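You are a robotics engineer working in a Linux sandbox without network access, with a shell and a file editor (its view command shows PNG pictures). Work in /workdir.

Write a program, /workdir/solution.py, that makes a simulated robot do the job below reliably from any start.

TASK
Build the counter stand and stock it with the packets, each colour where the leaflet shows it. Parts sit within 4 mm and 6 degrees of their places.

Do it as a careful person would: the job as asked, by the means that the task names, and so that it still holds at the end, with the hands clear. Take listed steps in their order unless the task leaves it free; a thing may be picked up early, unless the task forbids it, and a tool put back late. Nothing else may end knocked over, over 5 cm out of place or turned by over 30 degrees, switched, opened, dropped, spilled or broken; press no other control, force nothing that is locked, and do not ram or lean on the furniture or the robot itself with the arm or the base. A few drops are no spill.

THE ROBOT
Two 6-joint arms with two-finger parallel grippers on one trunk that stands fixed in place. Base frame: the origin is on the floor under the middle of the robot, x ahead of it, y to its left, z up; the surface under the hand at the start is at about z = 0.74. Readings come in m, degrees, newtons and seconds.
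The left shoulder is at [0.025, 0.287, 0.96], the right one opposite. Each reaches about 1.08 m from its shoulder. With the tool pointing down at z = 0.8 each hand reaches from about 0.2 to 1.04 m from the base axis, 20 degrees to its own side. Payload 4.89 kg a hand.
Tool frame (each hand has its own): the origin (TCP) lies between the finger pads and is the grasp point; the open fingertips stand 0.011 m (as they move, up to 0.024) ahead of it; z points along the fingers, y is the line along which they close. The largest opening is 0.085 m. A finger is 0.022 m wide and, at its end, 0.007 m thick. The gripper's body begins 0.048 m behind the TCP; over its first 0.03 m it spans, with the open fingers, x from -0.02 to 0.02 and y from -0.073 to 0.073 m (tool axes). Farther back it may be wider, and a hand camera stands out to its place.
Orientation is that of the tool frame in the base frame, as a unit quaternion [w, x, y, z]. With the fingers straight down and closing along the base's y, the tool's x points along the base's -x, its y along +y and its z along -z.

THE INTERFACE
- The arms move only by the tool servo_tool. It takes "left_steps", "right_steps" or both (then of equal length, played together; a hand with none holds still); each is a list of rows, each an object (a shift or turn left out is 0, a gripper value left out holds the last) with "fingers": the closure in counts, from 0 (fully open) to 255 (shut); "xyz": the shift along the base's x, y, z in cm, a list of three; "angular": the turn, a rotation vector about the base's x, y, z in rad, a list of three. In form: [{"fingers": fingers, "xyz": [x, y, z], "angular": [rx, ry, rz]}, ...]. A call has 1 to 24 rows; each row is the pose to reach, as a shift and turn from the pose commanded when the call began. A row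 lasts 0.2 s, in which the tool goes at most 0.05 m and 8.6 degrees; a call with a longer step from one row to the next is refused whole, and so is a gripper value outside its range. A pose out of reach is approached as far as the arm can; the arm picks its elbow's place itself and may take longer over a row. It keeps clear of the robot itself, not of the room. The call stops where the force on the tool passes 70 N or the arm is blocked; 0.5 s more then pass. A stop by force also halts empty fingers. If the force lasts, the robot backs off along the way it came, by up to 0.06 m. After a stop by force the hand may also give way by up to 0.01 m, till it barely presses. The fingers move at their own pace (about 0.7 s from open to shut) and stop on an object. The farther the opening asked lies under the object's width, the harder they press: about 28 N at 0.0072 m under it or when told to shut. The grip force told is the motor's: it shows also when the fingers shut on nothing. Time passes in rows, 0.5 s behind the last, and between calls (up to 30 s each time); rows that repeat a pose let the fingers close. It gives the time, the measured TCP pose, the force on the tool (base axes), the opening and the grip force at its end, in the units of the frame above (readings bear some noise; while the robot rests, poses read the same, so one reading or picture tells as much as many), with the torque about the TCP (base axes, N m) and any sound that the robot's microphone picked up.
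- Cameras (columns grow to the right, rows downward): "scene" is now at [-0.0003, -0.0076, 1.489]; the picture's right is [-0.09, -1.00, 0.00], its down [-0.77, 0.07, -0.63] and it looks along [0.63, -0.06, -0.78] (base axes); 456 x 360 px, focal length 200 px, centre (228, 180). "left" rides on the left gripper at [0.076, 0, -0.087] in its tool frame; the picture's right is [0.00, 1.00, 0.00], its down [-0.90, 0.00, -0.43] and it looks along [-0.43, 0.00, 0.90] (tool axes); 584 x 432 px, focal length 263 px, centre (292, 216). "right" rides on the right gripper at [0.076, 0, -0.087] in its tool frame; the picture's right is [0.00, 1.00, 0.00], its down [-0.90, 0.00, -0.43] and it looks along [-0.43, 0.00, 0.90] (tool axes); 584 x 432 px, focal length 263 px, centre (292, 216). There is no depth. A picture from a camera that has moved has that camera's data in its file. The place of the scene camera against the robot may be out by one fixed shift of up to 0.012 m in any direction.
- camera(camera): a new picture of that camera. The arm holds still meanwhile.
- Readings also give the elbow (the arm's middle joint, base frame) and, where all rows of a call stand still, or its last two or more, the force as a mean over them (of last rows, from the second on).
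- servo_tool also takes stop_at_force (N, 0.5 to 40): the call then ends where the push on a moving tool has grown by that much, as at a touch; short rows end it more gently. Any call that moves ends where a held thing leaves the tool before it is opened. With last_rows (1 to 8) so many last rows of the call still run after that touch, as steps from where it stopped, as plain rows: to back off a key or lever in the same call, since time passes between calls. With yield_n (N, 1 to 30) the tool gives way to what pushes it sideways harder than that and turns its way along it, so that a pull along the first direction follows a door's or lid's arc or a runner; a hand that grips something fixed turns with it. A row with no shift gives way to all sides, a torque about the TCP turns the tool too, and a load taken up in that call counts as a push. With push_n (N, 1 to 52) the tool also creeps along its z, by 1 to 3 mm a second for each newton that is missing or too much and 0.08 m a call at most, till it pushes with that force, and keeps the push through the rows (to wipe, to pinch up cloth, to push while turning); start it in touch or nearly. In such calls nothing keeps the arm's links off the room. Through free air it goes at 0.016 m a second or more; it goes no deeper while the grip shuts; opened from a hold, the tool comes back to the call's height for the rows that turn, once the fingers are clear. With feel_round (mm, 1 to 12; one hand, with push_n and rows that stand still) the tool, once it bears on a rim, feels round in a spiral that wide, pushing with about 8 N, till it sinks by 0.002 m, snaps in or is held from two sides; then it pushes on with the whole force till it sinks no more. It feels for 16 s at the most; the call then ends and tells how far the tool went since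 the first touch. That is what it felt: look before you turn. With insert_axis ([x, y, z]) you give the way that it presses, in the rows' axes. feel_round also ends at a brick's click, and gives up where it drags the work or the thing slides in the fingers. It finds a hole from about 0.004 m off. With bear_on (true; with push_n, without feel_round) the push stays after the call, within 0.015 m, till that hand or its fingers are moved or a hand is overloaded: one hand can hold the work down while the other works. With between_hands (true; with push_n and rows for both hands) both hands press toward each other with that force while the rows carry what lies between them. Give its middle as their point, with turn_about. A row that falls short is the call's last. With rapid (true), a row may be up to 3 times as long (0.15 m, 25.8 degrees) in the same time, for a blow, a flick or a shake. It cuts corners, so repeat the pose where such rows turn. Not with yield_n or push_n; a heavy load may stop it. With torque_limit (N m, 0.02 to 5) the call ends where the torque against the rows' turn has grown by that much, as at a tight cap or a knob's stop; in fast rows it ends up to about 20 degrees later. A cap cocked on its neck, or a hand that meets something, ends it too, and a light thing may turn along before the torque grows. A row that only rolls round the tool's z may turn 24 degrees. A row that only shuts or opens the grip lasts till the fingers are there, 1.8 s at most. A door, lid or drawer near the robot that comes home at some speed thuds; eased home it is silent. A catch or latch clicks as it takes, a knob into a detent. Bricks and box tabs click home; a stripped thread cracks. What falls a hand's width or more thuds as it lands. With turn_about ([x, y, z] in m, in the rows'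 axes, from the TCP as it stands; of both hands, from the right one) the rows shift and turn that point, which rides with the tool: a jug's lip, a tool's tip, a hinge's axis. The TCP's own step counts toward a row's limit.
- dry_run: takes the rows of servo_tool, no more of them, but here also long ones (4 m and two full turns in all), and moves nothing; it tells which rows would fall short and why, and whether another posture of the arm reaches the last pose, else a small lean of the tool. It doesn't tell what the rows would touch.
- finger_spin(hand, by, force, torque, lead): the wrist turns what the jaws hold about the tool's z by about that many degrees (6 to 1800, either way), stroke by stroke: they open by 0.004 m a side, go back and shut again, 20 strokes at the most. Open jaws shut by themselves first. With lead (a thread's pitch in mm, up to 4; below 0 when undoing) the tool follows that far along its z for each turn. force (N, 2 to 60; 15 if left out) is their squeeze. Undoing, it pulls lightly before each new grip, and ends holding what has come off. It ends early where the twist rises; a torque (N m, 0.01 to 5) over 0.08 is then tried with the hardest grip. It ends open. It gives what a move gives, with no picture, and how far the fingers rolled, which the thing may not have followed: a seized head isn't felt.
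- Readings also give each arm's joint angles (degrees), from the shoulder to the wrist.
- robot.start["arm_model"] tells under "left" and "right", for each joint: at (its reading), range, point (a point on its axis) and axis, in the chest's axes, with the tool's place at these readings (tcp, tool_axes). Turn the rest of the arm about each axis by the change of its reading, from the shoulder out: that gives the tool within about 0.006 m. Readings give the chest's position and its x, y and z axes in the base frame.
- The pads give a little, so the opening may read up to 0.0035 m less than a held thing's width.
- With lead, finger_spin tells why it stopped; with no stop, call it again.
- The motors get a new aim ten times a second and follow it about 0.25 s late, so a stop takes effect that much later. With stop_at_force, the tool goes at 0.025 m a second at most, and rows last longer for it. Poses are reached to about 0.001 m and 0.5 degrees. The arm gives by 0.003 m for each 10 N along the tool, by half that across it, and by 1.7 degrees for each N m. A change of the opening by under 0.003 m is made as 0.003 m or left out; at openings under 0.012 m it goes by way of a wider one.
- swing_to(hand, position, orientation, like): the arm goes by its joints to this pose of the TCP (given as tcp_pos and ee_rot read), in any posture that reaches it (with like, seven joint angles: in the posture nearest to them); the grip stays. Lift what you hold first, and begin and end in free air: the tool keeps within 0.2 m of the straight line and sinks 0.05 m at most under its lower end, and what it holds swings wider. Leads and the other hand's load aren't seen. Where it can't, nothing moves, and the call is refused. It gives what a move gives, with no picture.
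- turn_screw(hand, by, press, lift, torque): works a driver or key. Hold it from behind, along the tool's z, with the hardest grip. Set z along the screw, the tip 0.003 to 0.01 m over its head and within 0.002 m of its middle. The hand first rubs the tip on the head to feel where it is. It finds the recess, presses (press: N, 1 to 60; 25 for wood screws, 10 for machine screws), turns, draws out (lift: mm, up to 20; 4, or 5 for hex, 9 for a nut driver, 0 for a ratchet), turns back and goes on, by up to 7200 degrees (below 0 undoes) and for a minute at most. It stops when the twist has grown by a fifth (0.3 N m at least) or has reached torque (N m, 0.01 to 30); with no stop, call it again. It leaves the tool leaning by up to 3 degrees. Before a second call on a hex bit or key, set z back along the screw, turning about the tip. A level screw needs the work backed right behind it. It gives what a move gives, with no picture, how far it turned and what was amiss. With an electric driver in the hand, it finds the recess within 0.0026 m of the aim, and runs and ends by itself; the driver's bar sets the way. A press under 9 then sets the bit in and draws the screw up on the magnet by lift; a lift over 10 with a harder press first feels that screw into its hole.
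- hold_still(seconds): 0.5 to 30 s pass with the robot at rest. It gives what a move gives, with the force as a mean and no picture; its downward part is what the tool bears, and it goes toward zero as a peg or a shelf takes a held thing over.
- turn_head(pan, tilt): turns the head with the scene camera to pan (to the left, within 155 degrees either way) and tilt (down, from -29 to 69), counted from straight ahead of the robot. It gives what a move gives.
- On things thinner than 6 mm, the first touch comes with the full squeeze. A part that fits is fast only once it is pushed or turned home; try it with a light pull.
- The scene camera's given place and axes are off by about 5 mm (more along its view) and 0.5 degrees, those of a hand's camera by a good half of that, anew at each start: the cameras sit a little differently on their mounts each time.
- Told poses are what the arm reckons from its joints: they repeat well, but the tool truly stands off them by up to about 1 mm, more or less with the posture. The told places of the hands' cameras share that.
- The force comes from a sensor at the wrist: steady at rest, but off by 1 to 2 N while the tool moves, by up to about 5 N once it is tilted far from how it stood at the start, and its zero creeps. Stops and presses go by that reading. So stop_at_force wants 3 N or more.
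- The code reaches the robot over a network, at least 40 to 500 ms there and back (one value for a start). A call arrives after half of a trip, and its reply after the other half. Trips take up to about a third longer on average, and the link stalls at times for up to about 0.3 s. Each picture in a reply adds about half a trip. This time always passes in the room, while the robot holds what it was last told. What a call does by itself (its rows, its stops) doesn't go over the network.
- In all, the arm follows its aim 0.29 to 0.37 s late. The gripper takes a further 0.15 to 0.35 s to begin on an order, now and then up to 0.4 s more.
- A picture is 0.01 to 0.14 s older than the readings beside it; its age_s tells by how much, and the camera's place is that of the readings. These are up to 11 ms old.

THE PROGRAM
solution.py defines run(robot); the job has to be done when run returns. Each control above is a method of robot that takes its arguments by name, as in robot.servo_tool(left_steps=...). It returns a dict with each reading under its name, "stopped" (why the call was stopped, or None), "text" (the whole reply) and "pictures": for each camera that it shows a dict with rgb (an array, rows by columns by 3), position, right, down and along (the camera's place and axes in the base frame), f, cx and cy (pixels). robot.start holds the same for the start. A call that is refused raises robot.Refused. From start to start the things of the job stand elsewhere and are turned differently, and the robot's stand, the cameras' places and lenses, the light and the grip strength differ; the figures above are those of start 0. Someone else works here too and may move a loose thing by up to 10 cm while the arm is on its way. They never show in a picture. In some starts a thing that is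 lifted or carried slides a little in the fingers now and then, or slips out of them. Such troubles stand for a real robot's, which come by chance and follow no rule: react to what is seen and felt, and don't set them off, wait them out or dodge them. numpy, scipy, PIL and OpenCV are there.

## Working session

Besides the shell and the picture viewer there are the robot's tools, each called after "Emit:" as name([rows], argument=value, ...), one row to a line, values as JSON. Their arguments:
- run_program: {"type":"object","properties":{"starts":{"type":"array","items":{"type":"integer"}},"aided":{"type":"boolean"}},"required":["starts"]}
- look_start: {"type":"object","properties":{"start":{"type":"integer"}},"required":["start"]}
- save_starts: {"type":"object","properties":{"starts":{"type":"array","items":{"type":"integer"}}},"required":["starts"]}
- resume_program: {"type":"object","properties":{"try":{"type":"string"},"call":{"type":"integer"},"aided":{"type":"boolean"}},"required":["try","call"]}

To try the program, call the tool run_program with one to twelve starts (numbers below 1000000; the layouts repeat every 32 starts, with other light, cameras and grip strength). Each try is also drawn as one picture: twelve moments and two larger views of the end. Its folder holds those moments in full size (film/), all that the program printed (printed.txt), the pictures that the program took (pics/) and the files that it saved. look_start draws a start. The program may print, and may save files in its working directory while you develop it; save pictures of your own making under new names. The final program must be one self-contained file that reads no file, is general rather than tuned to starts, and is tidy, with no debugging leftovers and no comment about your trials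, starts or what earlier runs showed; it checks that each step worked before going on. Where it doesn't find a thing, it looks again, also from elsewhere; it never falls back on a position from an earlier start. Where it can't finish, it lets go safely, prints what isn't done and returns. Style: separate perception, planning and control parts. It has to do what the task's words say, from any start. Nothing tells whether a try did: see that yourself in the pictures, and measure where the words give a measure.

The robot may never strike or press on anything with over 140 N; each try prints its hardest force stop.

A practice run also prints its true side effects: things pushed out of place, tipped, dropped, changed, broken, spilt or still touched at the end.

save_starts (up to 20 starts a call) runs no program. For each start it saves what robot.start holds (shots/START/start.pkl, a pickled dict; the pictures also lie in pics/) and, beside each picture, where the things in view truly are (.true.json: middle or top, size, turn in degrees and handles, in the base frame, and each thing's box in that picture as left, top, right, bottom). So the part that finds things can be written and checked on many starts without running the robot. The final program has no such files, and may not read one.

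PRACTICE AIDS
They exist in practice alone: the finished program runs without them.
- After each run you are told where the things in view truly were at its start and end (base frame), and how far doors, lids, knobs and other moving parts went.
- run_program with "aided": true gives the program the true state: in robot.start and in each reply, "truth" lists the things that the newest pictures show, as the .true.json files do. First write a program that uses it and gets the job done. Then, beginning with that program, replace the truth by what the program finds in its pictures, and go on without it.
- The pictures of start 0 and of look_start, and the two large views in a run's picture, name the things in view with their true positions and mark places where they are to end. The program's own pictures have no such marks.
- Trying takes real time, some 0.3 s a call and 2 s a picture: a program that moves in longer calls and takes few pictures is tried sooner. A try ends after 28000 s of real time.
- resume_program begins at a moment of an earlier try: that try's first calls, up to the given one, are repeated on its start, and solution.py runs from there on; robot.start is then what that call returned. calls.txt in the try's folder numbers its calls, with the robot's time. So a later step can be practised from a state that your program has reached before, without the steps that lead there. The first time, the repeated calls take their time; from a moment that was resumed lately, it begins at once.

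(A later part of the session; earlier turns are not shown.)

```bash
cd /workdir/dev; cat p9_b_handle.py
```

```text
# =====================================================================================
# The job, second part: building the stand.
# =====================================================================================

TRIES_IN_A_ROW, MOST_TRIES = 3, 9
TWO_HANDED = sigmas(1.2, 1.2, 1.2, 0.2, 0.2, 0.2)
FEELING = sorted((0.9 * MM * np.array(spot) for spot in product(range(-2, 3), repeat=2) if np.hypot(*spot) < 2.5),
                 key=np.linalg.norm)


def broad_side(skin):
    """The heading, within a half turn, of a look at the broad side of these points."""
    x, y = np.linalg.svd(skin[:, :2] - skin[:, :2].mean(0), full_matrices=False)[2][1]
    return wrap(np.degrees(np.arctan2(y, x)), 180)


class Builder:
    """Takes a part, lines it up by sight, seats it and checks it; after a setback it tries again."""

    margins = (0.002, 0.0)

    def __init__(self, crew, survey):
        self.crew, self.scene, self.survey = crew, crew.scene, survey
        self.places, self.tries, self.failed = (), Counter(), []
        self.hand, self.body, self.move = crew.hands[0], None, None
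        self.origin = self.grip = self.bound_for = self.seat = None

    @property
    def vacant(self):
        return [place for place in self.places if place not in self.scene.mounted]

    def work_through(self, places):
        """Fills the places and ends with empty hands; tells whether all of them are filled."""
        self.places = places
        while self.vacant and self.tries[place := self.next_place()] < MOST_TRIES:
            try:
                self.fill(place)
            except Setback as setback:
                print(f"{place.name}: {setback}")
                self.tries[place] += 1
                self.recover(start_over=self.tries[place] % TRIES_IN_A_ROW == 0)
        self.unload()
        return not self.vacant

    def next_place(self):
        return self.vacant[0]

    def fill(self, place):
        if self.scene.base.lost:
            self.locate(self.scene.base)
        if not self.grip_serves(place):
            self.unload()
            self.clear_away(place)
            self.fetch(place)
        if self.hand.load is not None:
            self.line_up(lambda: self.scene.base.pose @ self.scene.target(place, self.seat), place.depth)
            self.set_in(self.scene.base.pose @ self.scene.target(place, self.seat), place.depth)
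            self.leave(place)

    def recover(self, start_over):
        """Gets the hands clear. After a fall, or to start over, it also sees how the stand has fared."""
        if self.move is not None and not self.move.body.lost:
            self.failed.append(self.move)
        try:
            self.crew.park(self.crew.other(self.hand))
            self.crew.withdraw(self.hand)
            fallen = self.body in self.scene.loose and self.body.lost
            if start_over:
                self.unload()
            if fallen:
                self.survey.seek(self.body)
            if fallen or start_over:
                self.review()
        except Setback as setback:
            print(f"While recovering: {setback}")

    def review(self):
        """Checks the stand, and counts what has left its place as loose again."""
        self.survey.check_stand()
        for place in list(self.scene.mounted)[::-1]:
            if self.scene.astray(place):
                body = self.scene.unmount(place)
                body.lost = body.matched < 0.6

    # Choosing and planning -------------------------------------------------------------

    def grip_serves(self, place):
        """Whether the hand holds a thing for the place in a grip that suits one of its seats; chooses that seat."""
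        if self.hand.load is None or self.bound_for is not place:
            return False
        seats = sorted(self.seats(place), key=lambda seat: gap(seat, self.seat)[1])
        self.seat = next((seat for seat in seats if self.can_set(self.scene.base.pose @ seat)), None)
        return self.seat is not None

    def in_the_way(self, body, place):
        """Whether the part lies on the stand, or might lie anywhere."""
        return body.lost or self.scene.on_stand(body)

    def clear_away(self, place):
        """Takes what has fallen in the way, and belongs elsewhere, off the stand."""
        for body in list(self.scene.loose):
            home = next((other for other in self.vacant if other.shape is body.shape), None)
            for _ in range(3):
                if home is not None and body.shape is not place.shape and self.in_the_way(body, place):
                    self.locate(body)
                    if self.adopt(body) or not self.in_the_way(body, place):
                        break
                    self.relay(body, home)

    def fetch(self, place):
        """Takes a loose thing in a grip that can bring it to the place, unless another place comes first after all."""
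        self.move, body = None, self.choose(place)
        for _ in range(5):
            self.locate(body)
            if self.adopt(body) or place is not self.next_place():
                return
            with suppress(Misjudged):
                if move := self.plan(body, place):
                    self.take(move)
                    self.bound_for, self.seat = place, inverse(self.scene.base.pose) @ move.seat
                    return
                self.relay(body, place)
        raise Setback(f"no grip brings the {body.shape.name} to its place")

    def choose(self, place):
        """A thing that is in the way, or that has been in hand, or else one that can go straight to the place."""
        bodies = [body for body in self.scene.loose if body.shape is place.shape]
        known = [body for body in bodies if not body.lost]
        first = [body for body in bodies if self.in_the_way(body, place)]
        first += [body for body in known if body is self.body and self.tries[place] < TRIES_IN_A_ROW]
        known.sort(key=lambda body: sum(move.body is body for move in self.failed))
        return next(chain(first, (body for body in known if self.plan(body, place) is not None), known, bodies))

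    def locate(self, body):
        """Measures how the body lies, and looks for it if it isn't there. A post may have rolled under a shelf."""
        while (body.lost or not self.survey.examine(body)) and not self.survey.seek(body):
            if body.shape is not POST or not self.uncover():
                raise Setback(f"the {body.shape.name} was not found")

    def uncover(self):
        """Takes the top shelf off again, if there is an empty one; tells whether there was."""
        shelves = [place for place in SHELVES if place in self.scene.mounted]
        if not shelves or any(place.shape in PACKETS for place in self.scene.mounted):
            return False
        self.relay(self.scene.unmount(shelves[-1]), shelves[-1])
        return True

    def adopt(self, body):
        """Counts the body as mounted if it sits in a vacant place; tells whether it does."""
        pose = inverse(self.scene.base.pose) @ body.pose
        for place in self.vacant:
            if place.shape is body.shape and place.holds(pose):
                self.scene.mount(place, body, pose)
                return True
        return False

    def seats(self, place):
        return place.seats()

    def ways(self, body, grasps, seats):
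        arms, space = [hand.arm for hand in self.crew.hands], Space(self.scene.bodies(body) + self.scene.cloths)
        for margin in self.margins:
            yield from moves(arms, body, grasps, seats, space, margin, self.failed)

    def plan(self, body, place):
        seats = [self.scene.base.pose @ seat for seat in self.seats(place)]
        return next(self.ways(body, GRASPS[body.shape], seats), None)

    def stopover(self, body, grasps, seats, leads_on):
        """A move to one of these poses; if there is one, to a pose of the body for which leads_on() holds."""
        start, tried = body.pose, {}
        for move in list(islice(self.ways(body, grasps, seats), 3000)):
            if id(move.seat) not in tried:
                tried[id(move.seat)], body.pose = move, move.seat
                onward = leads_on()
                body.pose = start
                if onward:
                    return move
        return next(iter(tried.values()), None)

    def relay(self, body, place):
        """Sets the body down on free table top or, if the fingers can't get round it, draws it along.

        Failing both, it uncovers the body, or at last lets the fingers come down on a cloth.
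        """
        rests = self.scene.resting_places(body)
        if move := self.stopover(body, GRASPS[body.shape], rests, lambda: self.plan(body, place)):
            self.take(move)
            self.set_down(move.seat)
        elif move := self.stopover(body, touches(body), self.slides(body, place),
                                   lambda: any(self.ways(body, GRASPS[body.shape], rests))):
            self.drag(move)
        elif not (self.scene.on_stand(body) and self.uncover()):
            if not self.scene.cloths:
                raise Setback(f"the fingers can't get at the {body.shape.name}")
            self.scene.cloths = []
        self.move, self.failed = None, []

    def slides(self, body, place):
        stands = body.shape in HOLDERS and lean_of(body.pose) < 10
        return [] if stands else slides(body, Space(self.scene.bodies(body)))

    # Taking things ---------------------------------------------------------------------

    @staticmethod
    def lose(body):
        body.lost = True
        raise Setback(f"the {body.shape.name} is not where it was")

    def approach(self, move):
        """Brings the fingers over the body; tells the tool's pose at it, and how far above that the tool is."""
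        body, grasp = move.body, move.grasp
        self.move, self.body, self.hand, self.bound_for = move, body, self.crew.hand_of(move.arm), None
        rise = headroom(apply(body.pose, body.shape.skin), body.pose @ grasp.tool, grasp.opening)
        self.crew.travel(self.hand, backed_off(body.pose @ grasp.tool, rise), grasp.opening)
        self.confirm(body, self.crew.look(self.hand))
        tool = body.pose @ grasp.tool
        if gap(tool, self.hand.aim)[1] > 8:
            self.crew.travel(self.hand, backed_off(tool, rise))
        self.hand.go(backed_off(tool, rise))
        return tool, rise

    def confirm(self, body, view):
        """Makes sure, from right above it, that the body is still there."""
        fit({body: play_at_rest(body)}, [view], self.scene.bodies())
        if body.seen > 20 and body.matched < 0.35:
            self.lose(body)

    def take(self, move):
        tool, rise = self.approach(move)
        hand, body, grasp = self.hand, move.body, move.grasp
        if hand.feel_down(tool, [*np.linspace(rise, 0, int(rise / 0.005) + 2)[1:], 0], 5, way_out(tool)):
            if hand.pose[2, 3] - tool[2, 3] > 0.002:
                hand.go(backed_off(tool, rise), pace=0.012)
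                raise Setback(f"the fingers met something at the {body.shape.name}")
            hand.go(backed_off(hand.pose, tip_of(grasp.width) - tip_of(grasp.opening) + 0.0005))
        try:
            least_width = self.squeeze(body, grasp)
        except Setback:
            hand.set_opening(grasp.opening)
            hand.go(backed_off(tool, rise), pace=0.012)
            raise
        self.origin = body.pose
        hand.take_up(body, least_width)
        self.grip = body.pose
        hand.go(moved(hand.aim, z=0.04), pace=0.012)

    def squeeze(self, body, grasp):
        """Closes the fingers on the body; tells the least opening that they can have with it between them."""
        return self.close_on(body, 0, grasp.width - 0.003, grasp.width + 0.004)

    def close_on(self, body, opening, least_width, most_width):
        self.hand.set_opening(opening)
        if not least_width < self.hand.opening < most_width:
            raise Setback(f"the fingers missed the {body.shape.name}")
        return least_width

    def drag(self, move):
        tool, rise = self.approach(move)
        if self.draw(tool, (move.seat - move.body.pose)[:3, 3], rise):
            move.body.pose = move.seat

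    def draw(self, tool, way, rise):
        """Draws what lies under the shut fingertips along, pressing lightly; tells whether they met anything."""
        hand = self.hand
        hand.go(moved(tool, z=0.004), pace=0.008)
        touched = hand.feel_down(tool, np.r_[np.arange(3.5, -3, -0.5), np.arange(-3, -12, -0.8)] * MM, 3)
        if touched:
            pace = max(0.0012, np.linalg.norm(way) / 14)
            hand.play([hand.aim] * 4 + hand.way([moved(hand.aim, *way)] * 2, pace), push_n=4)
        with suppress(OutOfReach):
            hand.go(moved(hand.aim, z=rise), pace=0.012)
        return touched

    # Placing things --------------------------------------------------------------------

    def tool_for(self, pose):
        """The tool's pose when what it holds has this pose."""
        return pose @ inverse(self.hand.load.pose)

    def can_set(self, pose):
        """Whether the hand, as it now grips, has the reach and the room to set what it holds in this pose."""
        hand, tool = self.hand, self.tool_for(pose)
        space = Space(self.scene.bodies(hand.load), self.crew.tools)
        reached = hand.arm.reaches([tool, moved(tool, z=0.04)], 0.003)
        return reached and space.clearance(hand.arm.spheres(tool, hand.opening)) > -0.005

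    def goal_for(self, pose):
        if not self.can_set(pose):
            raise Setback(f"the {self.hand.load.shape.name} has slid too far in the fingers")
        return self.tool_for(pose)

    def halting_height(self, goal, hover):
        """How far over the goal the held part would still be clear if it had slid in the fingers on its way."""
        hand, space = self.hand, Space(self.scene.bodies(self.hand.load), self.crew.tools)
        skin = apply(goal @ hand.load.pose, hand.load.shape.skin)
        heights = [z for z in np.arange(hover, 0.13, 0.01) if hand.arm.reaches(moved(goal, z=z), 0.008)] or [hover]
        return next((z for z in heights if space.room_for(skin + z * UP) > 0.04), heights[-1])

    def line_up(self, target, depth):
        """Brings the held thing right over the pose that target() tells, with the other hand watching."""
        hand, other, base = self.hand, self.crew.other(self.hand), self.scene.base
        body, hover = hand.load, depth + 0.009
        body.pose = self.grip
        self.measure([hand])
        self.crew.withdraw(hand)
        goal = self.goal_for(target())
        height = self.halting_height(goal, hover)
        self.crew.travel(hand, moved(goal, z=max(height, hover + 0.011)))
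        hand.go(moved(goal, z=height), pace=0.01)
        watching = self.crew.face(other, *self.watch(apply(moved(target(), z=hover), body.shape.skin)),
                                  coming=[goal, moved(goal, z=0.09)])
        for _ in range(6):
            self.measure([hand, other] if watching else [hand])
            if base.seen > 200 and base.matched < 0.4:
                self.lose(base)
            goal = self.goal_for(target())
            distance, angle = gap(hand.pose @ body.pose, moved(goal, z=hover) @ body.pose)
            hand.go(*(moved(goal, z=z) for z in sorted({height, hover}, reverse=True)), pace=0.008)
            height = hover
            if distance < 0.002 and angle < 1:
                return

    def watch(self, skin):
        """What the other hand is to see, and from where: facing the held part's broad side."""
        closing = np.degrees(np.arctan2(self.hand.pose[1, 1], self.hand.pose[0, 1]))
        heading = closing if self.hand.load.shape is POST else broad_side(skin)
        return skin[skin[:, 2] <= np.median(skin[:, 2])][::3], 0.27, heading, 55, 180

    def measure(self, hands):
        """Fits the held thing, and the stand, to what these hands see. The pads keep it to their plane."""
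        body, planned, views = self.hand.load, self.move.grasp.tool, [self.crew.look(hand) for hand in hands]
        body.pose = twist(untwist(body.pose @ planned) * (1, 0, 1, 0, 1, 0)) @ inverse(planned)
        options = dict(reaches=(9, 7, 5, 3, 2, 2), sway=TWO_HANDED, anchor=views[0])
        fit_widely(body, play_in_grip(body), views, self.scene.bodies(), **options)
        fit({body: play_in_grip(body)} | self.scene.stand(), views, self.scene.bodies(), **options)
        if len(views) > 1 and body.matched > 0.75:
            self.grip = body.pose

    def lower(self, pose, depth):
        """Lowers the held thing toward this pose, feeling about for the way in if it lands on a rim."""
        hand, goal = self.hand, self.tool_for(pose)
        for dx, dy in FEELING:
            spot = moved(goal, dx, dy)
            if dx or dy:
                hand.play([moved(hand.aim, z=0.003), moved(spot, z=hand.aim[2, 3] - goal[2, 3] + 0.003)])
            heights = [*np.arange(hand.aim[2, 3] - goal[2, 3], depth + 0.003, -0.0025),
                       *(depth + np.arange(2, -4, -1) * MM), *np.arange(depth - 0.005, -0.003, -0.002)]
            hand.feel_down(spot, heights, 4)
            if hand.pose[2, 3] - goal[2, 3] < depth - 0.003:
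                return spot
        raise Setback("it missed its seat")

    def set_in(self, pose, depth):
        """Lowers the part into its seat and presses it home."""
        hand, goal = self.hand, self.lower(pose, depth)
        hand.feel_down(goal, np.arange(hand.pose[2, 3] - goal[2, 3], -0.01, -0.0015), 18)
        if hand.pose[2, 3] - goal[2, 3] > depth / 2:
            raise Setback("it did not go home")
        hand.play([hand.pose] * 2)

    def let_go(self):
        """Opens the fingers and lifts them clear."""
        hand, body, opening = self.hand, self.hand.give_up(), self.move.grasp.opening
        rise = headroom(apply(body.pose, body.shape.skin), hand.aim, opening)
        hand.set_opening(opening)
        hand.go(backed_off(hand.aim, rise), pace=0.02)

    def leave(self, place):
        """Lets go, and makes sure that the thing sits in its place."""
        body, pose = self.hand.load, self.scene.target(place, self.seat)
        self.let_go()
        self.scene.mount(place, body, moved(pose, z=place.pose[2, 3] - pose[2, 3]))
        views = [self.crew.look(hand) for hand in (self.hand, self.crew.other(self.hand))]
        fit(self.scene.stand() | {body: play_in_seat(body)}, views, self.scene.bodies(),
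            sway=TWO_HANDED, anchor=views[0])
        if not self.scene.sits(place):
            self.survey.check_stand()
        if not self.scene.sits(place):
            self.scene.unmount(place).lost = body.matched < 0.6
            raise Setback("it does not sit right")

    def set_down(self, rest):
        """Lays the held thing down in this pose."""
        body = self.hand.load
        self.line_up(lambda: rest, 0.022)
        self.lower(rest, 0.008)
        self.let_go()
        body.pose = rest

    def unload(self):
        """Lays what the hand holds back where it came from, or else lowers it as it is onto free table top."""
        hand, body = self.hand, self.hand.load
        if body is not None:
            with suppress(Setback):
                self.set_down(self.origin)
        if hand.load is not None:
            with suppress(Setback):
                self.crew.withdraw(hand)
                for tool, spot in product((hand.aim, DOWN), self.scene.free_spots(body)):
                    middle = apply(tool @ body.pose, body.shape.middle)
                    if self.crew.try_travel(hand, moved(tool, *np.r_[spot, TABLE + 0.13] - middle)):
                        break
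                hand.feel_down(hand.aim, -np.arange(0.003, 0.4, 0.003), 4)
            if hand.load is not None:
                self.let_go()
            body.lost = True


# =====================================================================================
# The job, third part: stocking the stand.
# =====================================================================================

class Stocker(Builder):
    """Takes a packet lightly by two edges of its film, and lets it into its pocket from the walls' height."""

    margins = (0.0015,)

    def __init__(self, crew, survey):
        super().__init__(crew, survey)
        self.misjudged = Counter()

    def next_place(self):
        """Puts a pocket that gives trouble off until the others are filled."""
        return min(self.vacant, key=lambda place: self.tries[place] // TRIES_IN_A_ROW)

    def in_the_way(self, body, place):
        """Whether the packet lies over the pocket."""
        return not body.lost and np.abs(self.way_home(body, place)).max() < 0.04

    def way_home(self, body, place):
        return (self.scene.base.pose @ place.pose - body.lying)[:3, 3]

    def seats(self, place):
        return [moved(seat, z=place.depth - 0.001) for seat in place.seats()]

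    def slides(self, body, place):
        """A packet that hangs on the wall of its pocket is drawn into it."""
        if self.in_the_way(body, place):
            return [moved(body.pose, *self.way_home(body, place)[:2])]
        return super().slides(body, place)

    def confirm(self, body, view):
        start = body.pose
        fit({body: sigmas(3, 3, 0.1)}, [view])
        if body.seen > 20 and body.matched < 0.4 or gap(start, body.pose)[0] > 0.007:
            self.lose(body)
        body.pose = body.pose @ turn("z", film_yaw(body, self.survey.close_ups + [view]))

    def squeeze(self, body, grasp):
        """The film is 2 mm longer one way than the other, which the opening tells and the pictures don't."""
        least_width = self.close_on(body, 0.052, 0.054, 0.063)
        if (self.hand.opening > 0.059) != (grasp.width > 0.059) and self.misjudged[body] < 2:
            self.misjudged[body] += 1
            body.pose = body.pose @ turn("z", 90)
            raise Misjudged(f"the {body.shape.name} lies crosswise")
        return least_width

    def tool_for(self, pose):
        """Allows for a slide across the fingers only: their tips have to stay above the pocket's walls."""
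        held = inverse(self.move.grasp.tool)
        slide = (inverse(held) @ self.hand.load.pose)[:3, 3] * (1, 1, 0)
        return pose @ inverse(held @ shift(*slide))

    def halting_height(self, goal, hover):
        return hover

    def line_up(self, target, depth):
        super().line_up(target, 0.01)

    def watch(self, skin):
        return skin[::8], 0.3, 55 * self.hand.side, 45, 360

    def set_in(self, pose, depth):
        hand, goal = self.hand, self.tool_for(pose)
        hand.feel_down(goal, [*np.arange(hand.pose[2, 3] - goal[2, 3], 0, -0.0025)[1:], 0, 0], 3.5)
        if hand.pose[2, 3] - goal[2, 3] > 0.005:
            raise Setback("it met something above its pocket")

    def let_go(self):
        """Eases the fingers apart by degrees, so that the packet drops straight."""
        for slack in (-0.002, 0.0015):
            self.hand.set_opening(self.move.grasp.width + slack)
        super().let_go()

    def off_middle(self, tolerance):
        """The pockets whose packets lie farther than that from their middles."""
        return [place for place in self.places if place in self.scene.mounted
                and np.linalg.norm(self.way_home(self.scene.mounted[place], place)[:2]) > tolerance]

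    def even_out(self):
        """Checks the stand, and draws the packets that have dropped off their pockets' middles to those."""
        self.review()
        for tolerance in (0.002, 0.0025, 0.003):
            places = self.off_middle(tolerance)
            for place in places:
                try:
                    self.centre(place)
                except Setback as setback:
                    print(f"{place.name}: {setback}")
                    self.recover(start_over=False)
            if places:
                self.review()

    def centre(self, place):
        body = self.scene.mounted[place]
        way = self.way_home(body, place) * (1, 1, 0)
        options = islice(self.ways(body, touches(body), [moved(body.lying, *way)]), 12)
        move = min(options, key=lambda move: move.arm is not self.hand.arm, default=None)
        if move is None:
            raise Setback("the fingertips can't get at it")
        self.hand, tool = self.crew.hand_of(move.arm), body.lying @ move.grasp.tool
        self.crew.travel(self.hand, moved(tool, z=0.025), 0)
        if self.draw(tool, way, 0.025):
            body.pose = inverse(self.scene.base.pose) @ move.seat


# =====================================================================================
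# The job as a whole.
# =====================================================================================

def run(robot):
    scene = Scene()
    crew = Crew(robot, scene)
    survey = Survey(crew)
    builder, stocker = Builder(crew, survey), Stocker(crew, survey)
    stock = None
    try:
        survey.carry_out()
        for _ in range(3):
            if not builder.work_through(ASSEMBLY):
                break
            stock = stock or survey.read_leaflet()
            stocker.work_through(stock)
            stocker.even_out()
            if len(scene.mounted) == len(ASSEMBLY) + len(stock):
                break
        for hand in crew.hands:
            crew.park(hand)
    except Setback as setback:
        print(f"Stopped: {setback}.")
    undone = [place.name for place in (*ASSEMBLY, *(stock or ())) if place not in scene.mounted]
    undone += [f"centring the {place.name}" for place in stocker.off_middle(0.004)] if stock else ["packets"]
    print("Not done: " + ", ".join(undone) if undone else "The stand is built and stocked.")
```

```bash
cd /workdir/dev; cat p6_plan.py p9_a_survey.py
```

```text
# =====================================================================================
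# Planning, second part: free space, routes, viewpoints and grips.
# =====================================================================================

class Space:
    """Boxes and spheres to keep clear of."""

    def __init__(self, bodies, tools=None, spheres=()):
        self.bodies, self.tools = list(bodies), tools
        self.spheres = np.reshape(spheres, (-1, 4))
        frames = [inverse(body.pose_with(tools) @ shift(*corners.mean(0)))
                  for body in bodies for corners in body.shape.blocks]
        self.turns = np.array([frame[:3, :3] for frame in frames]).reshape(-1, 3).T
        self.shifts = np.array([frame[:3, 3] for frame in frames])
        self.halves = np.concatenate([np.diff(body.shape.blocks, axis=1)[:, 0] / 2 for body in bodies])

    def clearance(self, spheres):
        """The least gap that the spheres leave; to the other arm, 15 mm of it don't count."""
        local = (spheres[:, :3] @ self.turns).reshape(len(spheres), -1, 3) + self.shifts
        beyond = np.abs(local) - self.halves
        distances = np.linalg.norm(np.maximum(beyond, 0), axis=2) + np.minimum(beyond.max(2), 0)
        between = cdist(spheres[:, :3], self.spheres[:, :3]) - self.spheres[:, 3] - 0.015
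        return float((np.c_[distances, between] - spheres[:, 3:]).min())

    def room_for(self, points):
        return self.clearance(np.c_[points, np.zeros(len(points))])

    def in_sight(self, points, eye):
        """The share of the points that nothing hides from the eye."""
        rays = unit(eye - points)
        offsets = self.spheres[None, :, :3] - points[:, None, :]
        ahead = np.clip((offsets * rays[:, None, :]).sum(2), 0, np.linalg.norm(eye - points, axis=1)[:, None])
        behind_arm = np.linalg.norm(offsets - ahead[..., None] * rays[:, None, :], axis=2) < self.spheres[:, 3]
        return 1 - (behind_arm.any(1) | hidden(points, eye, self.bodies, self.tools)).mean()


@dataclass
class Mover:
    """An arm, with the opening of its gripper and the body that it holds."""
    arm: Arm
    opening: float
    load: Body = None

    def spheres(self, tool):
        """The room that it takes up, with some more under the load, which may slide in the fingers."""
        spheres = self.arm.spheres(tool, self.opening)
        if self.load is None:
            return spheres
        skin = apply(tool @ self.load.pose, self.load.shape.skin)
        return np.concatenate([spheres, np.pad(np.r_[skin, skin - 0.015 * UP], ((0, 0), (0, 1)))])

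    def passes(self, space, poses, margin):
        """Whether the straight ways between the poses are within reach and clear by the margin.

        Only right over their ends may they come as close to things as the ends do.
        """
        def shares(distance, angle):
            count = int(max(distance / 0.02, angle / 8)) + 1
            return np.arange(1, count + 1) / count

        def clear(tool):
            eased = [room + 0.3 * (np.linalg.norm((tool - end)[:2, 3]) + 0.002 * gap(tool, end)[1])
                     for end, room in ends]
            return space.clearance(self.spheres(tool)) > min(margin, *eased)

        ends = [(end, space.clearance(self.spheres(end)) - 0.002) for end in (poses[0], poses[-1])]
        tools = [tool for start, end in zip(poses, poses[1:]) for tool in self.arm.line(start, end, shares)]
        return self.arm.reaches(tools, 0.006) and all(map(clear, tools[len(tools) // 2::3] + tools))

    def route(self, space, start, goal):
        """Poses that lead to the goal by the lowest clear way, or None."""
        def raised(tool, height, back):
            toward = unit((self.arm.shoulder - tool[:3, 3]) * [1, 1, 0])
            return moved(tool, *(back * toward + max(height - tool[2, 3], 0) * UP))

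        heights = np.arange(min(start[2, 3], goal[2, 3]) + 0.025, 1.17, 0.025)
        options = sorted(product(heights, (0, 0.06, 0.14), (0, 0.06, 0.14)), key=sum)
        for margin in (0.035, 0.018, 0.006)[self.load is None:]:
            if self.passes(space, [start, goal], margin):
                return [goal]
            for height, first, second in options:
                poses = [start, raised(start, height, first), raised(goal, height, second), goal]
                if self.arm.reaches(poses[1:], 0.006) and self.passes(space, poses, margin):
                    return [pose for before, pose in zip(poses, poses[1:]) if max(gap(before, pose)) > 1e-4]
        return None


def sighting(target, distance, heading, slant):
    """The tool pose whose camera sees the target, clear of the fingers, along a ray slanted off the vertical."""
    tool = turn("z", heading) @ turn("y", 17 - slant) @ DOWN
    ray = (turn("z", heading) @ turn("y", -slant))[:3, :3] @ -UP
    tool[:3, 3] = np.asarray(target) - distance * ray - tool[:3, :3] @ MOUNT[:3, 3]
    return tool


def viewpoints(mover, space, points, distance, heading, slant, period=360):
    """Clear tool poses from which the points are seen, those most like the wished one first."""
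    target, options = points.mean(0), []
    for turned, slanted, scale in product(range(-165, 181, 15), (0, -10, 10, -20, 20, -30), (1, 1.25, 0.8)):
        cost = abs(wrap(turned - heading, period)) + 1.5 * abs(slanted) + 60 * abs(scale - 1) + 0.05 * abs(turned)
        options.append((cost, turned, slant + slanted, distance * scale))
    put_off = []
    for _, turned, slanted, away in sorted(options)[:260]:
        tool = sighting(target, away, turned, slanted)
        if slanted < 70 and mover.arm.reaches(tool) and space.clearance(mover.spheres(tool)) > 0.02:
            if space.in_sight(points, (tool @ MOUNT)[:3, 3]) > 0.7:
                yield tool
            else:
                put_off.append(tool)
    yield from put_off


@dataclass(eq=False)
class Grasp:
    """The tool's pose in a thing's frame, the thing's width there and the opening to come and go with."""
    tool: np.ndarray
    width: float
    opening: float
    cost: float


def pinch(point, heading, tilt, width, opening, cost, beyond=19):
    """A grasp from above, tilted about the closing axis, with the fingertips so far beyond a point (mm)."""
    tool = shift(*np.array(point) * MM) @ turn("z", heading) @ turn("y", -tilt) @ DOWN
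    tool = tool @ shift(z=beyond * MM - tip_of(width * MM))
    return Grasp(tool, width * MM, opening * MM, cost + abs(tilt) * (1.0 if tilt > 0 else 1.5))


def edge_pinch(point, lying, heading, tilt, width, opening, cost):
    """A grasp from above of a thing that lies turned so, with the fingertips' lowest corner at a point (mm)."""
    grasp = pinch((0, 0, 0), heading, tilt, width, opening, cost + 100, beyond=0)
    grasp.tool = shift(*np.array(point) * MM) @ lying.T @ grasp.tool @ shift(x=-0.011 * np.sign(tilt))
    return grasp


SLANTS = (0, 20, -20, -35, -45, -55)
GRASPS = {
    SIDE: [pinch((x, 0, z), heading, tilt, 6, 28, abs(x - 15) + 1.5 * (z - 62))
           for x, z, heading, tilt in product((15, 30), (62, 68, 74), (0, 180), (0, 12, 24, 36, 45, -15, -30))]
    + [edge_pinch((x, -up * (3 - low), z), turn("x", 90 * up), heading + turned, tilt, width, opening, cost + 9 * low)
       for (x, z, turned, width, opening, cost), up, heading, tilt, low in product(
           ((39, 59, 90, 74, 85, 0), (39, 88, 90, 20, 40, 40), (-14, 23, 0, 46, 66, 0), (-63, 28.5, 0, 35, 55, 30),
            (63, 46, 0, 70, 85, 30)), (1, -1), (0, 180), SLANTS, (1.0, 2.2))],
    SHELF: [pinch((0, y, 21.5 + 0.15 * abs(tilt)), heading, tilt, 74, 85, abs(y))
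            for y, heading, tilt in product((0, -25, 25), (90, -90), (0, 15, -15))]
    + [pinch((0, y, 26 + 0.18 * abs(tilt)), heading, tilt, 4, 26, 40)
       for y, heading, tilt in product((-35, 35), (0, 180), (0, 15, 25, -15))],
    POST: [pinch((0, 0, z), heading, tilt, 12, 32, z - 100)
           for z, heading, tilt in product((100, 110), range(0, 360, 30), (0, 15, 30, 42, 54))]
    + [edge_pinch((0, -4.5, z), turn("x", 90), heading, tilt, 12, opening, abs(z - 75) + 36 - opening)
       for z, heading, tilt, opening in product((10, 35, 60, 80, 100), (90, -90), SLANTS, (36, 22))],
    HEADER: [pinch((0, y, 43), heading, tilt, 14, 36, 0.7 * abs(y))
             for y, heading, tilt in product((0, -30, 30, -55, 55), (90, -90), (0, 15, 30, 42, -15, -30, -42))]
    + [edge_pinch((-5.5 * up, y, 30), turn("y", -90 * up), heading, tilt, 60, 80, abs(y))
       for y, up, heading, tilt in product((0, -30, 30), (1, -1), (90, -90), SLANTS)],
}
PACKET_GRASPS = [pinch(apply(turn("z", heading), (x, 0, z + 0.1 * abs(tilt))), heading, tilt, width, width + room,
                       2 * abs(x) + 30 * (width - 58) + 10 * (z - 3.5) + 4 * (12 - room), beyond=0)
                 for (heading, width), tilt, x, z, room in product(((0, 58), (180, 58), (90, 60), (-90, 60)),
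                                                                   (0, 12, 25, -12), (0, 9, -9), (3.5, 5.5), (12, 6))]
GRASPS |= dict.fromkeys(PACKETS, PACKET_GRASPS)


def touches(body):
    """Grasps in which the shut fingertips only touch the top of the body."""
    pose = body.lying
    skin = apply(pose, body.shape.skin)
    near = np.linalg.norm((skin - body.centre)[:, :2], axis=1) < 0.016
    top = apply(inverse(pose), (*body.centre[:2], skin[near, 2].max()))
    return [edge_pinch(top / MM, moved(pose, *-pose[:3, 3]), heading, tilt, 0, 0, 0)
            for heading, tilt in product(range(0, 360, 45), (0, 15, -15, 30))]


def slides(body, space):
    """Poses to which the body can be drawn along without running into anything."""
    skin = apply(body.lying, body.shape.skin)
    skin = skin[skin[:, 2] > np.percentile(skin[:, 2], 25)]
    least = min(space.room_for(skin), 0.002) - 0.001
    steps = [distance * turn("z", 22.5 * k)[:3, 0] for distance in (0.02, 0.04, 0.07) for k in range(16)]
    return [moved(body.lying, *step) for step in steps
            if all(space.room_for(skin + step * k / 8) > least for k in range(1, 9))]


@dataclass
class Move:
    """How one arm takes a body and in which of the offered poses it leaves it."""
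    arm: Arm
    body: Body
    grasp: Grasp
    seat: np.ndarray


def way_out(tools):
    """The shift by which open fingers rise by a unit along their pads."""
    closing = tools[..., :3, 1]
    return (UP - closing * closing[..., 2:]) / np.maximum(1 - closing[..., 2:] ** 2, 0.1)


def backed_off(tools, rise):
    result = np.array(tools)
    result[..., :3, 3] += rise * way_out(tools)
    return result


def headroom(skin, tool, opening):
    """How far the open fingers must rise to stand clear above these points."""
    spheres = gripper_spheres(opening)
    lowest = (apply(tool, spheres[:, :3])[:, 2] - spheres[:, 3]).min()
    return max(skin[:, 2].max() + 0.02 - lowest, 0.02)


def moves(arms, body, grasps, seats, space, margin, failed):
    """The ways of bringing the body to one of the seats that are within reach and clear by the margin, best first.

    The space holds everything but the body itself. Ways like those that have failed with it are put off.
    """
    poses = np.array([body.lying, *seats])
    tools = poses[:, None] @ np.array([grasp.tool for grasp in grasps]).reshape(-1, 4, 4)
    awkward = np.array([arm.strain(tools) + 0.2 * arm.strain(backed_off(tools, 0.06)) for arm in arms])
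    awkward[:, (tools[..., 2, 2] > -0.3) | (np.abs(tools[..., 2, 1]) > 0.7)] = np.inf
    turned = np.arccos(np.clip(((tools[:1] * tools[1:])[..., :3, :3].sum((2, 3)) - 1) / 2, -1, 1))
    costs = awkward[:, :1] + awkward[:, 1:] + 0.1 * np.degrees(turned) + [grasp.cost for grasp in grasps]
    for move in (move for move in failed if move.body is body):
        costs[arms.index(move.arm)] += [25 + 45 * (gap(move.grasp.tool, grasp.tool)[1] < 10) for grasp in grasps]

    @cache
    def room(a, p, g):
        arm, tool, grasp = arms[a], tools[p, g], grasps[g]
        rise = headroom(apply(poses[p], body.shape.skin), tool, grasp.opening)
        stages = [(0, grasp.width)] + [(share * rise, grasp.opening) for share in (0, 0.3, 0.6, 1)]
        if not arm.reaches(backed_off(tool, rise)):
            return -np.inf
        return min(space.clearance(arm.spheres(backed_off(tool, height), opening)) for height, opening in stages)

    for a, s, g in np.argwhere(np.isfinite(costs))[np.argsort(costs[np.isfinite(costs)], kind="stable")]:
        if room(a, 0, g) > margin and room(a, s + 1, g) > margin:
            yield Move(arms[a], body, grasps[g], seats[s])


# =====================================================================================
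# The job, first part: getting to know the table, and looking for things again.
# =====================================================================================

LOOKOUTS = [(1, 0.37, 1.02), (-1, 0.48, 0.52), (-1, 0.35, 0.33), (-1, 0.2, 0.34), (1, 0.48, 0.82)]
MORE_LOOKOUTS = [(1, 0.22, 0.9), (1, 0.25, 0.66), (1, 0.5, 1.08), (-1, 0.5, 0.3), (-1, 0.3, 0.6)]


class Survey:
    """Finds the table and the things on it, learns how the hands' cameras sit, and reads the leaflet."""

    def __init__(self, crew):
        self.crew, self.scene = crew, crew.scene
        self.views, self.close_ups, self.spare = [], [], list(MORE_LOOKOUTS)

    def carry_out(self):
        scene = self.scene
        scene.corner = self.table_corner()
        room = [Body(ROOM, shift(*scene.corner, TABLE)), Body(TRUNK, shift())]
        scene.fixtures = room + [Body(UNKNOWN, room[0].pose)]
        self.views = self.look_out(LOOKOUTS)
        scene.base, = self.find(BASE, 1, TABLE)
        self.calibrate()
        for shape, count in ((SHELF, 2), (SIDE, 2), (HEADER, 1), (POST, 2)):
            scene.loose += sorted(self.find(shape, count, TRAY_FLOOR), key=lambda body: body.pose[1, 3])
        for _ in range(2):
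            self.furnish(room)
            fit({body: sigmas(2, 2, 0.3, 0.05, 0.05, 1.5) for body in scene.loose}, self.views, scene.bodies())
        self.furnish(room)
        scene.cloths = find_cloths(self.views, scene.area)
        for shape in PACKETS:
            found = self.find(shape, 3, TRAY_FLOOR)
            scene.loose += found + [Body(shape, scene.packet_tray.pose, lost=True) for _ in range(3 - len(found))]

    def furnish(self, room):
        """Stands the parts upright, and sets their holders, their trays and the leaflet around them."""
        scene = self.scene
        for body in scene.loose:
            yaw = np.degrees(np.arctan2(body.pose[1, 0], body.pose[0, 0]))
            body.pose = upright(*body.centre[:2], TRAY_FLOOR, wrap(yaw, body.shape.period or 360))
        side, header = (moved(next(body.pose for body in scene.loose if body.shape is shape), z=TABLE - TRAY_FLOOR)
                        for shape in (SIDE, HEADER))
        scene.packet_tray = Body(PACKET_TRAY, header @ shift(-0.13))
        scene.leaflet = Body(LEAFLET, shift(*header[:3, 3]) @ shift(0.035, -0.04) @ turn("y", 26))
        scene.fixtures = room + [scene.packet_tray, scene.leaflet, Body(PARTS_TRAY, side @ shift(0.058, -0.082))]
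        scene.fixtures += [Body(HOLDERS[body.shape], body.pose) for body in scene.loose if body.shape in HOLDERS]

    def table_corner(self):
        robot, camera = self.crew.robot, Camera("scene")
        corner = find_table(View(camera, robot.start["pictures"]["scene"]))
        for tilt in (55, 45):
            if corner is None:
                robot.turn_head(pan=0, tilt=tilt)
                corner = find_table(View(camera, robot.camera(camera="scene")["pictures"]["scene"]))
        if corner is None:
            raise Setback("the table was not found")
        return corner

    def look_out(self, lookouts):
        """Pictures from high above the table, each by the hand of a side at a place from the table's corner."""
        views, corner = [], self.scene.corner
        for side, x, y in lookouts:
            hand = self.crew.hands[side < 0]
            if hand.load is None:
                self.crew.travel(hand, shift(min(corner[0] + x, 0.72), corner[1] + y, 1.07) @ DOWN, OPEN)
                views.append(self.crew.look(hand))
        return views

    def find(self, shape, count, floor):
        """That many bodies that stand on the floor, with more pictures if need be. Packets may be left for later."""
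        scene = self.scene
        while True:
            if shape in PACKETS:
                covers = [body for body in scene.things() if body.shape not in PACKETS] + [scene.leaflet]
                found = find_packets(shape, self.views, [floor], scene.area, covers=covers)[:count]
            else:
                guesses = upright_guesses(shape, self.views, floor, scene.area, 4 + 3 * count)
                found = find_parts(shape, guesses, sigmas(5, 5, 2, 1, 1, 4), self.views, count, scene.things())
            if len(found) == count or shape in PACKETS and not self.spare:
                return found
            if not self.spare:
                raise Setback(f"a {shape.name} was not found")
            self.views += self.look_out([self.spare.pop(0)])

    def calibrate(self):
        """Fits the cameras' errors to pictures of the base, which stands level on the table."""
        base = self.scene.base
        base.pose = upright(*base.pose[:2, 3], TABLE, yaw_of(base.pose))
        for hand in self.crew.hands:
            wishes = [(hand.side * heading, slant) for heading, slant in ((45, 10), (-35, 45), (-110, 20))]
            self.views += self.crew.inspect(base.centre[None], 0.32, wishes, hand)
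        fit({base: sigmas(5, 5, 0.7, 0.1, 0.1, 1)}, self.views, reaches=(8, 6, 5, 4, 3, 3, 2),
            cameras=[hand.camera for hand in self.crew.hands])
        if base.matched < 0.6:
            raise Setback("the pictures of the base don't agree")

    def read_leaflet(self):
        """The places of the packets."""
        leaflet = self.scene.leaflet
        panel = apply(leaflet.pose @ LEAFLET_FACE, lattice(np.array([0.12, 0.03, 0.004]), [0.19, 0.1, 0.004], 0.04))
        for distance, *wish in ((0.28, -15, 40), (0.24, -35, 45), (0.34, 0, 50), (0.28, -30, 25)):
            for view in self.crew.inspect(panel, distance, [wish]):
                rows = read_panel(view, leaflet)
                if rows is not None:
                    return pockets(rows)
        raise Setback("the leaflet could not be read")

    def examine(self, body):
        """Measures from close by how the body lies; tells whether it is there, and else counts it as lost."""
        body.lost = False
        body.lost = not (self.examine_packet(body) if body.shape in PACKETS else self.examine_part(body))
        return not body.lost

    def examine_part(self, body):
        skin, others = apply(body.pose, body.shape.skin), self.scene.bodies(body)
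        heading, apart = (broad_side(skin), 20) if body.shape.tint is CRIMSON else (0, 40)
        fallen = lean_of(body.pose) > 10
        wishes = [(heading + apart, 38), (heading - apart, 38)] + [(heading, 0)] * fallen
        views = self.close_ups = self.crew.inspect(skin[::len(skin) // 20], 0.26, wishes)
        fit_widely(body, sigmas(4, 4, 3, 1.5, 1.5, 1.5), views, others)
        if body.matched < 0.5:
            return False
        if fallen:
            body.pose = right_way_round(body, sigmas(4, 4, 4, 1, 1, 1), views, others).pose
        if fallen and body.shape is POST:
            body.pose = by_its_ends(body, views, self.scene.things(body) + self.scene.holders)
            fit({body: sigmas(3, 3, 1, 2, 2)}, views, others)
            body.pose = body.pose @ turn("z", np.degrees(np.arctan2(-body.pose[2, 0], body.pose[2, 1])))
        self.scene.settle(body)
        fit({body: play_at_rest(body)}, views, others)
        return True

    def examine_packet(self, body):
        views = self.close_ups = self.crew.inspect(body.centre[None], 0.18, [(0, 35), (0, 0)])
        floors = body.centre[2] - FILM_HEIGHT + np.arange(-0.006, 0.007, 0.003)
        found = views and find_packets(body.shape, views, floors, around(body.centre, 0.02), self.scene.things(body))
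        if not found:
            return False
        body.pose = found[0].pose @ turn("z", yaw_of(body.pose))
        fit_packet(body, views)
        body.pose = body.pose @ turn("z", film_yaw(body, views))
        self.scene.settle(body)
        return body.matched + found[0].matched > 1.1

    def seek(self, body):
        """Finds a lost body again, around its last place or else all over the table; tells whether it did."""
        last, spot = body.pose, np.r_[np.clip(body.centre[:2], *self.scene.area), TABLE + 0.04]
        views = self.crew.inspect(spot[None], 0.34, [(70, 35), (0, 35), (-70, 35), (0, 0)])
        area = np.clip(around(spot, 0.27), *self.scene.area)
        for lookouts in ((), LOOKOUTS + MORE_LOOKOUTS):
            views += self.look_out(lookouts)
            for likely in self.identify(body.shape, views, self.scene.area if lookouts else area) if views else ():
                body.pose = likely.pose
                self.scene.settle(body)
                if self.examine(body):
                    return True
            body.pose = last
        return False

    def identify(self, shape, views, area):
        """The likeliest bodies of the shape, other than the known ones, that the views show in the area."""
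        scene, known = self.scene, self.scene.things()
        if shape in PACKETS:
            covers = [body for body in known if body.shape.tint is CRIMSON] + [scene.leaflet]
            found = find_packets(shape, views, TABLE + np.arange(0.002, 0.12, 0.006), area, known, covers)[:20]
            for body in found:
                likeness = body.matched
                fit({body: sigmas(3, 3, 4, 15, 15)}, views, scene.bodies(), sway=ROUGH / 3)
                body.matched = (body.matched + likeness) / 2
            return sorted((body for body in found if body.matched > 0.5), key=lambda body: -body.merit)[:3]
        if shape is BASE:
            top = next((scene.mounted[place] for place in SHELVES[::-1] if place in scene.mounted), scene.base)
            guesses = upright_guesses(top.shape, views, top.lying[2, 3], area, 8)
            poses = [pose @ turn("z", yaw) @ inverse(top.lying) @ scene.base.pose
                     for (_, pose), yaw in product(guesses, (0, 180))]
            return [Body(shape, pose) for pose in poses if gap(pose, scene.base.pose)[1] < 40][:3]
        guesses = tumbled_guesses(shape, views, area, known + scene.holders * (shape is POST) + [scene.leaflet], 10)
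        found = find_parts(shape, guesses, sigmas(5, 5, 5, 4, 4, 4), views, 3, known + scene.holders, scene.fixtures)
        if shape is not POST:
            for body in found:
                fit_tumbled(body, views, scene.bodies())
            found.sort(key=lambda body: -body.merit)
        return [body for body in found if all(overlap(body, other) < 0.4 for other in known)]

    def check_stand(self):
        """Looks the stand over from both sides, and fits all of it to what shows."""
        middle = apply(self.scene.base.pose, [[0.01, 0, 0.07]])
        views = [view for hand in self.crew.hands if hand.load is None
                 for view in self.crew.inspect(middle, 0.3, [(-50 * hand.side, 45), (0, 15)], hand)]
        loosened = {body: 3 * play for body, play in self.scene.stand().items()}
        fit(loosened, views, self.scene.bodies(), sway=ROUGH / 3)
```

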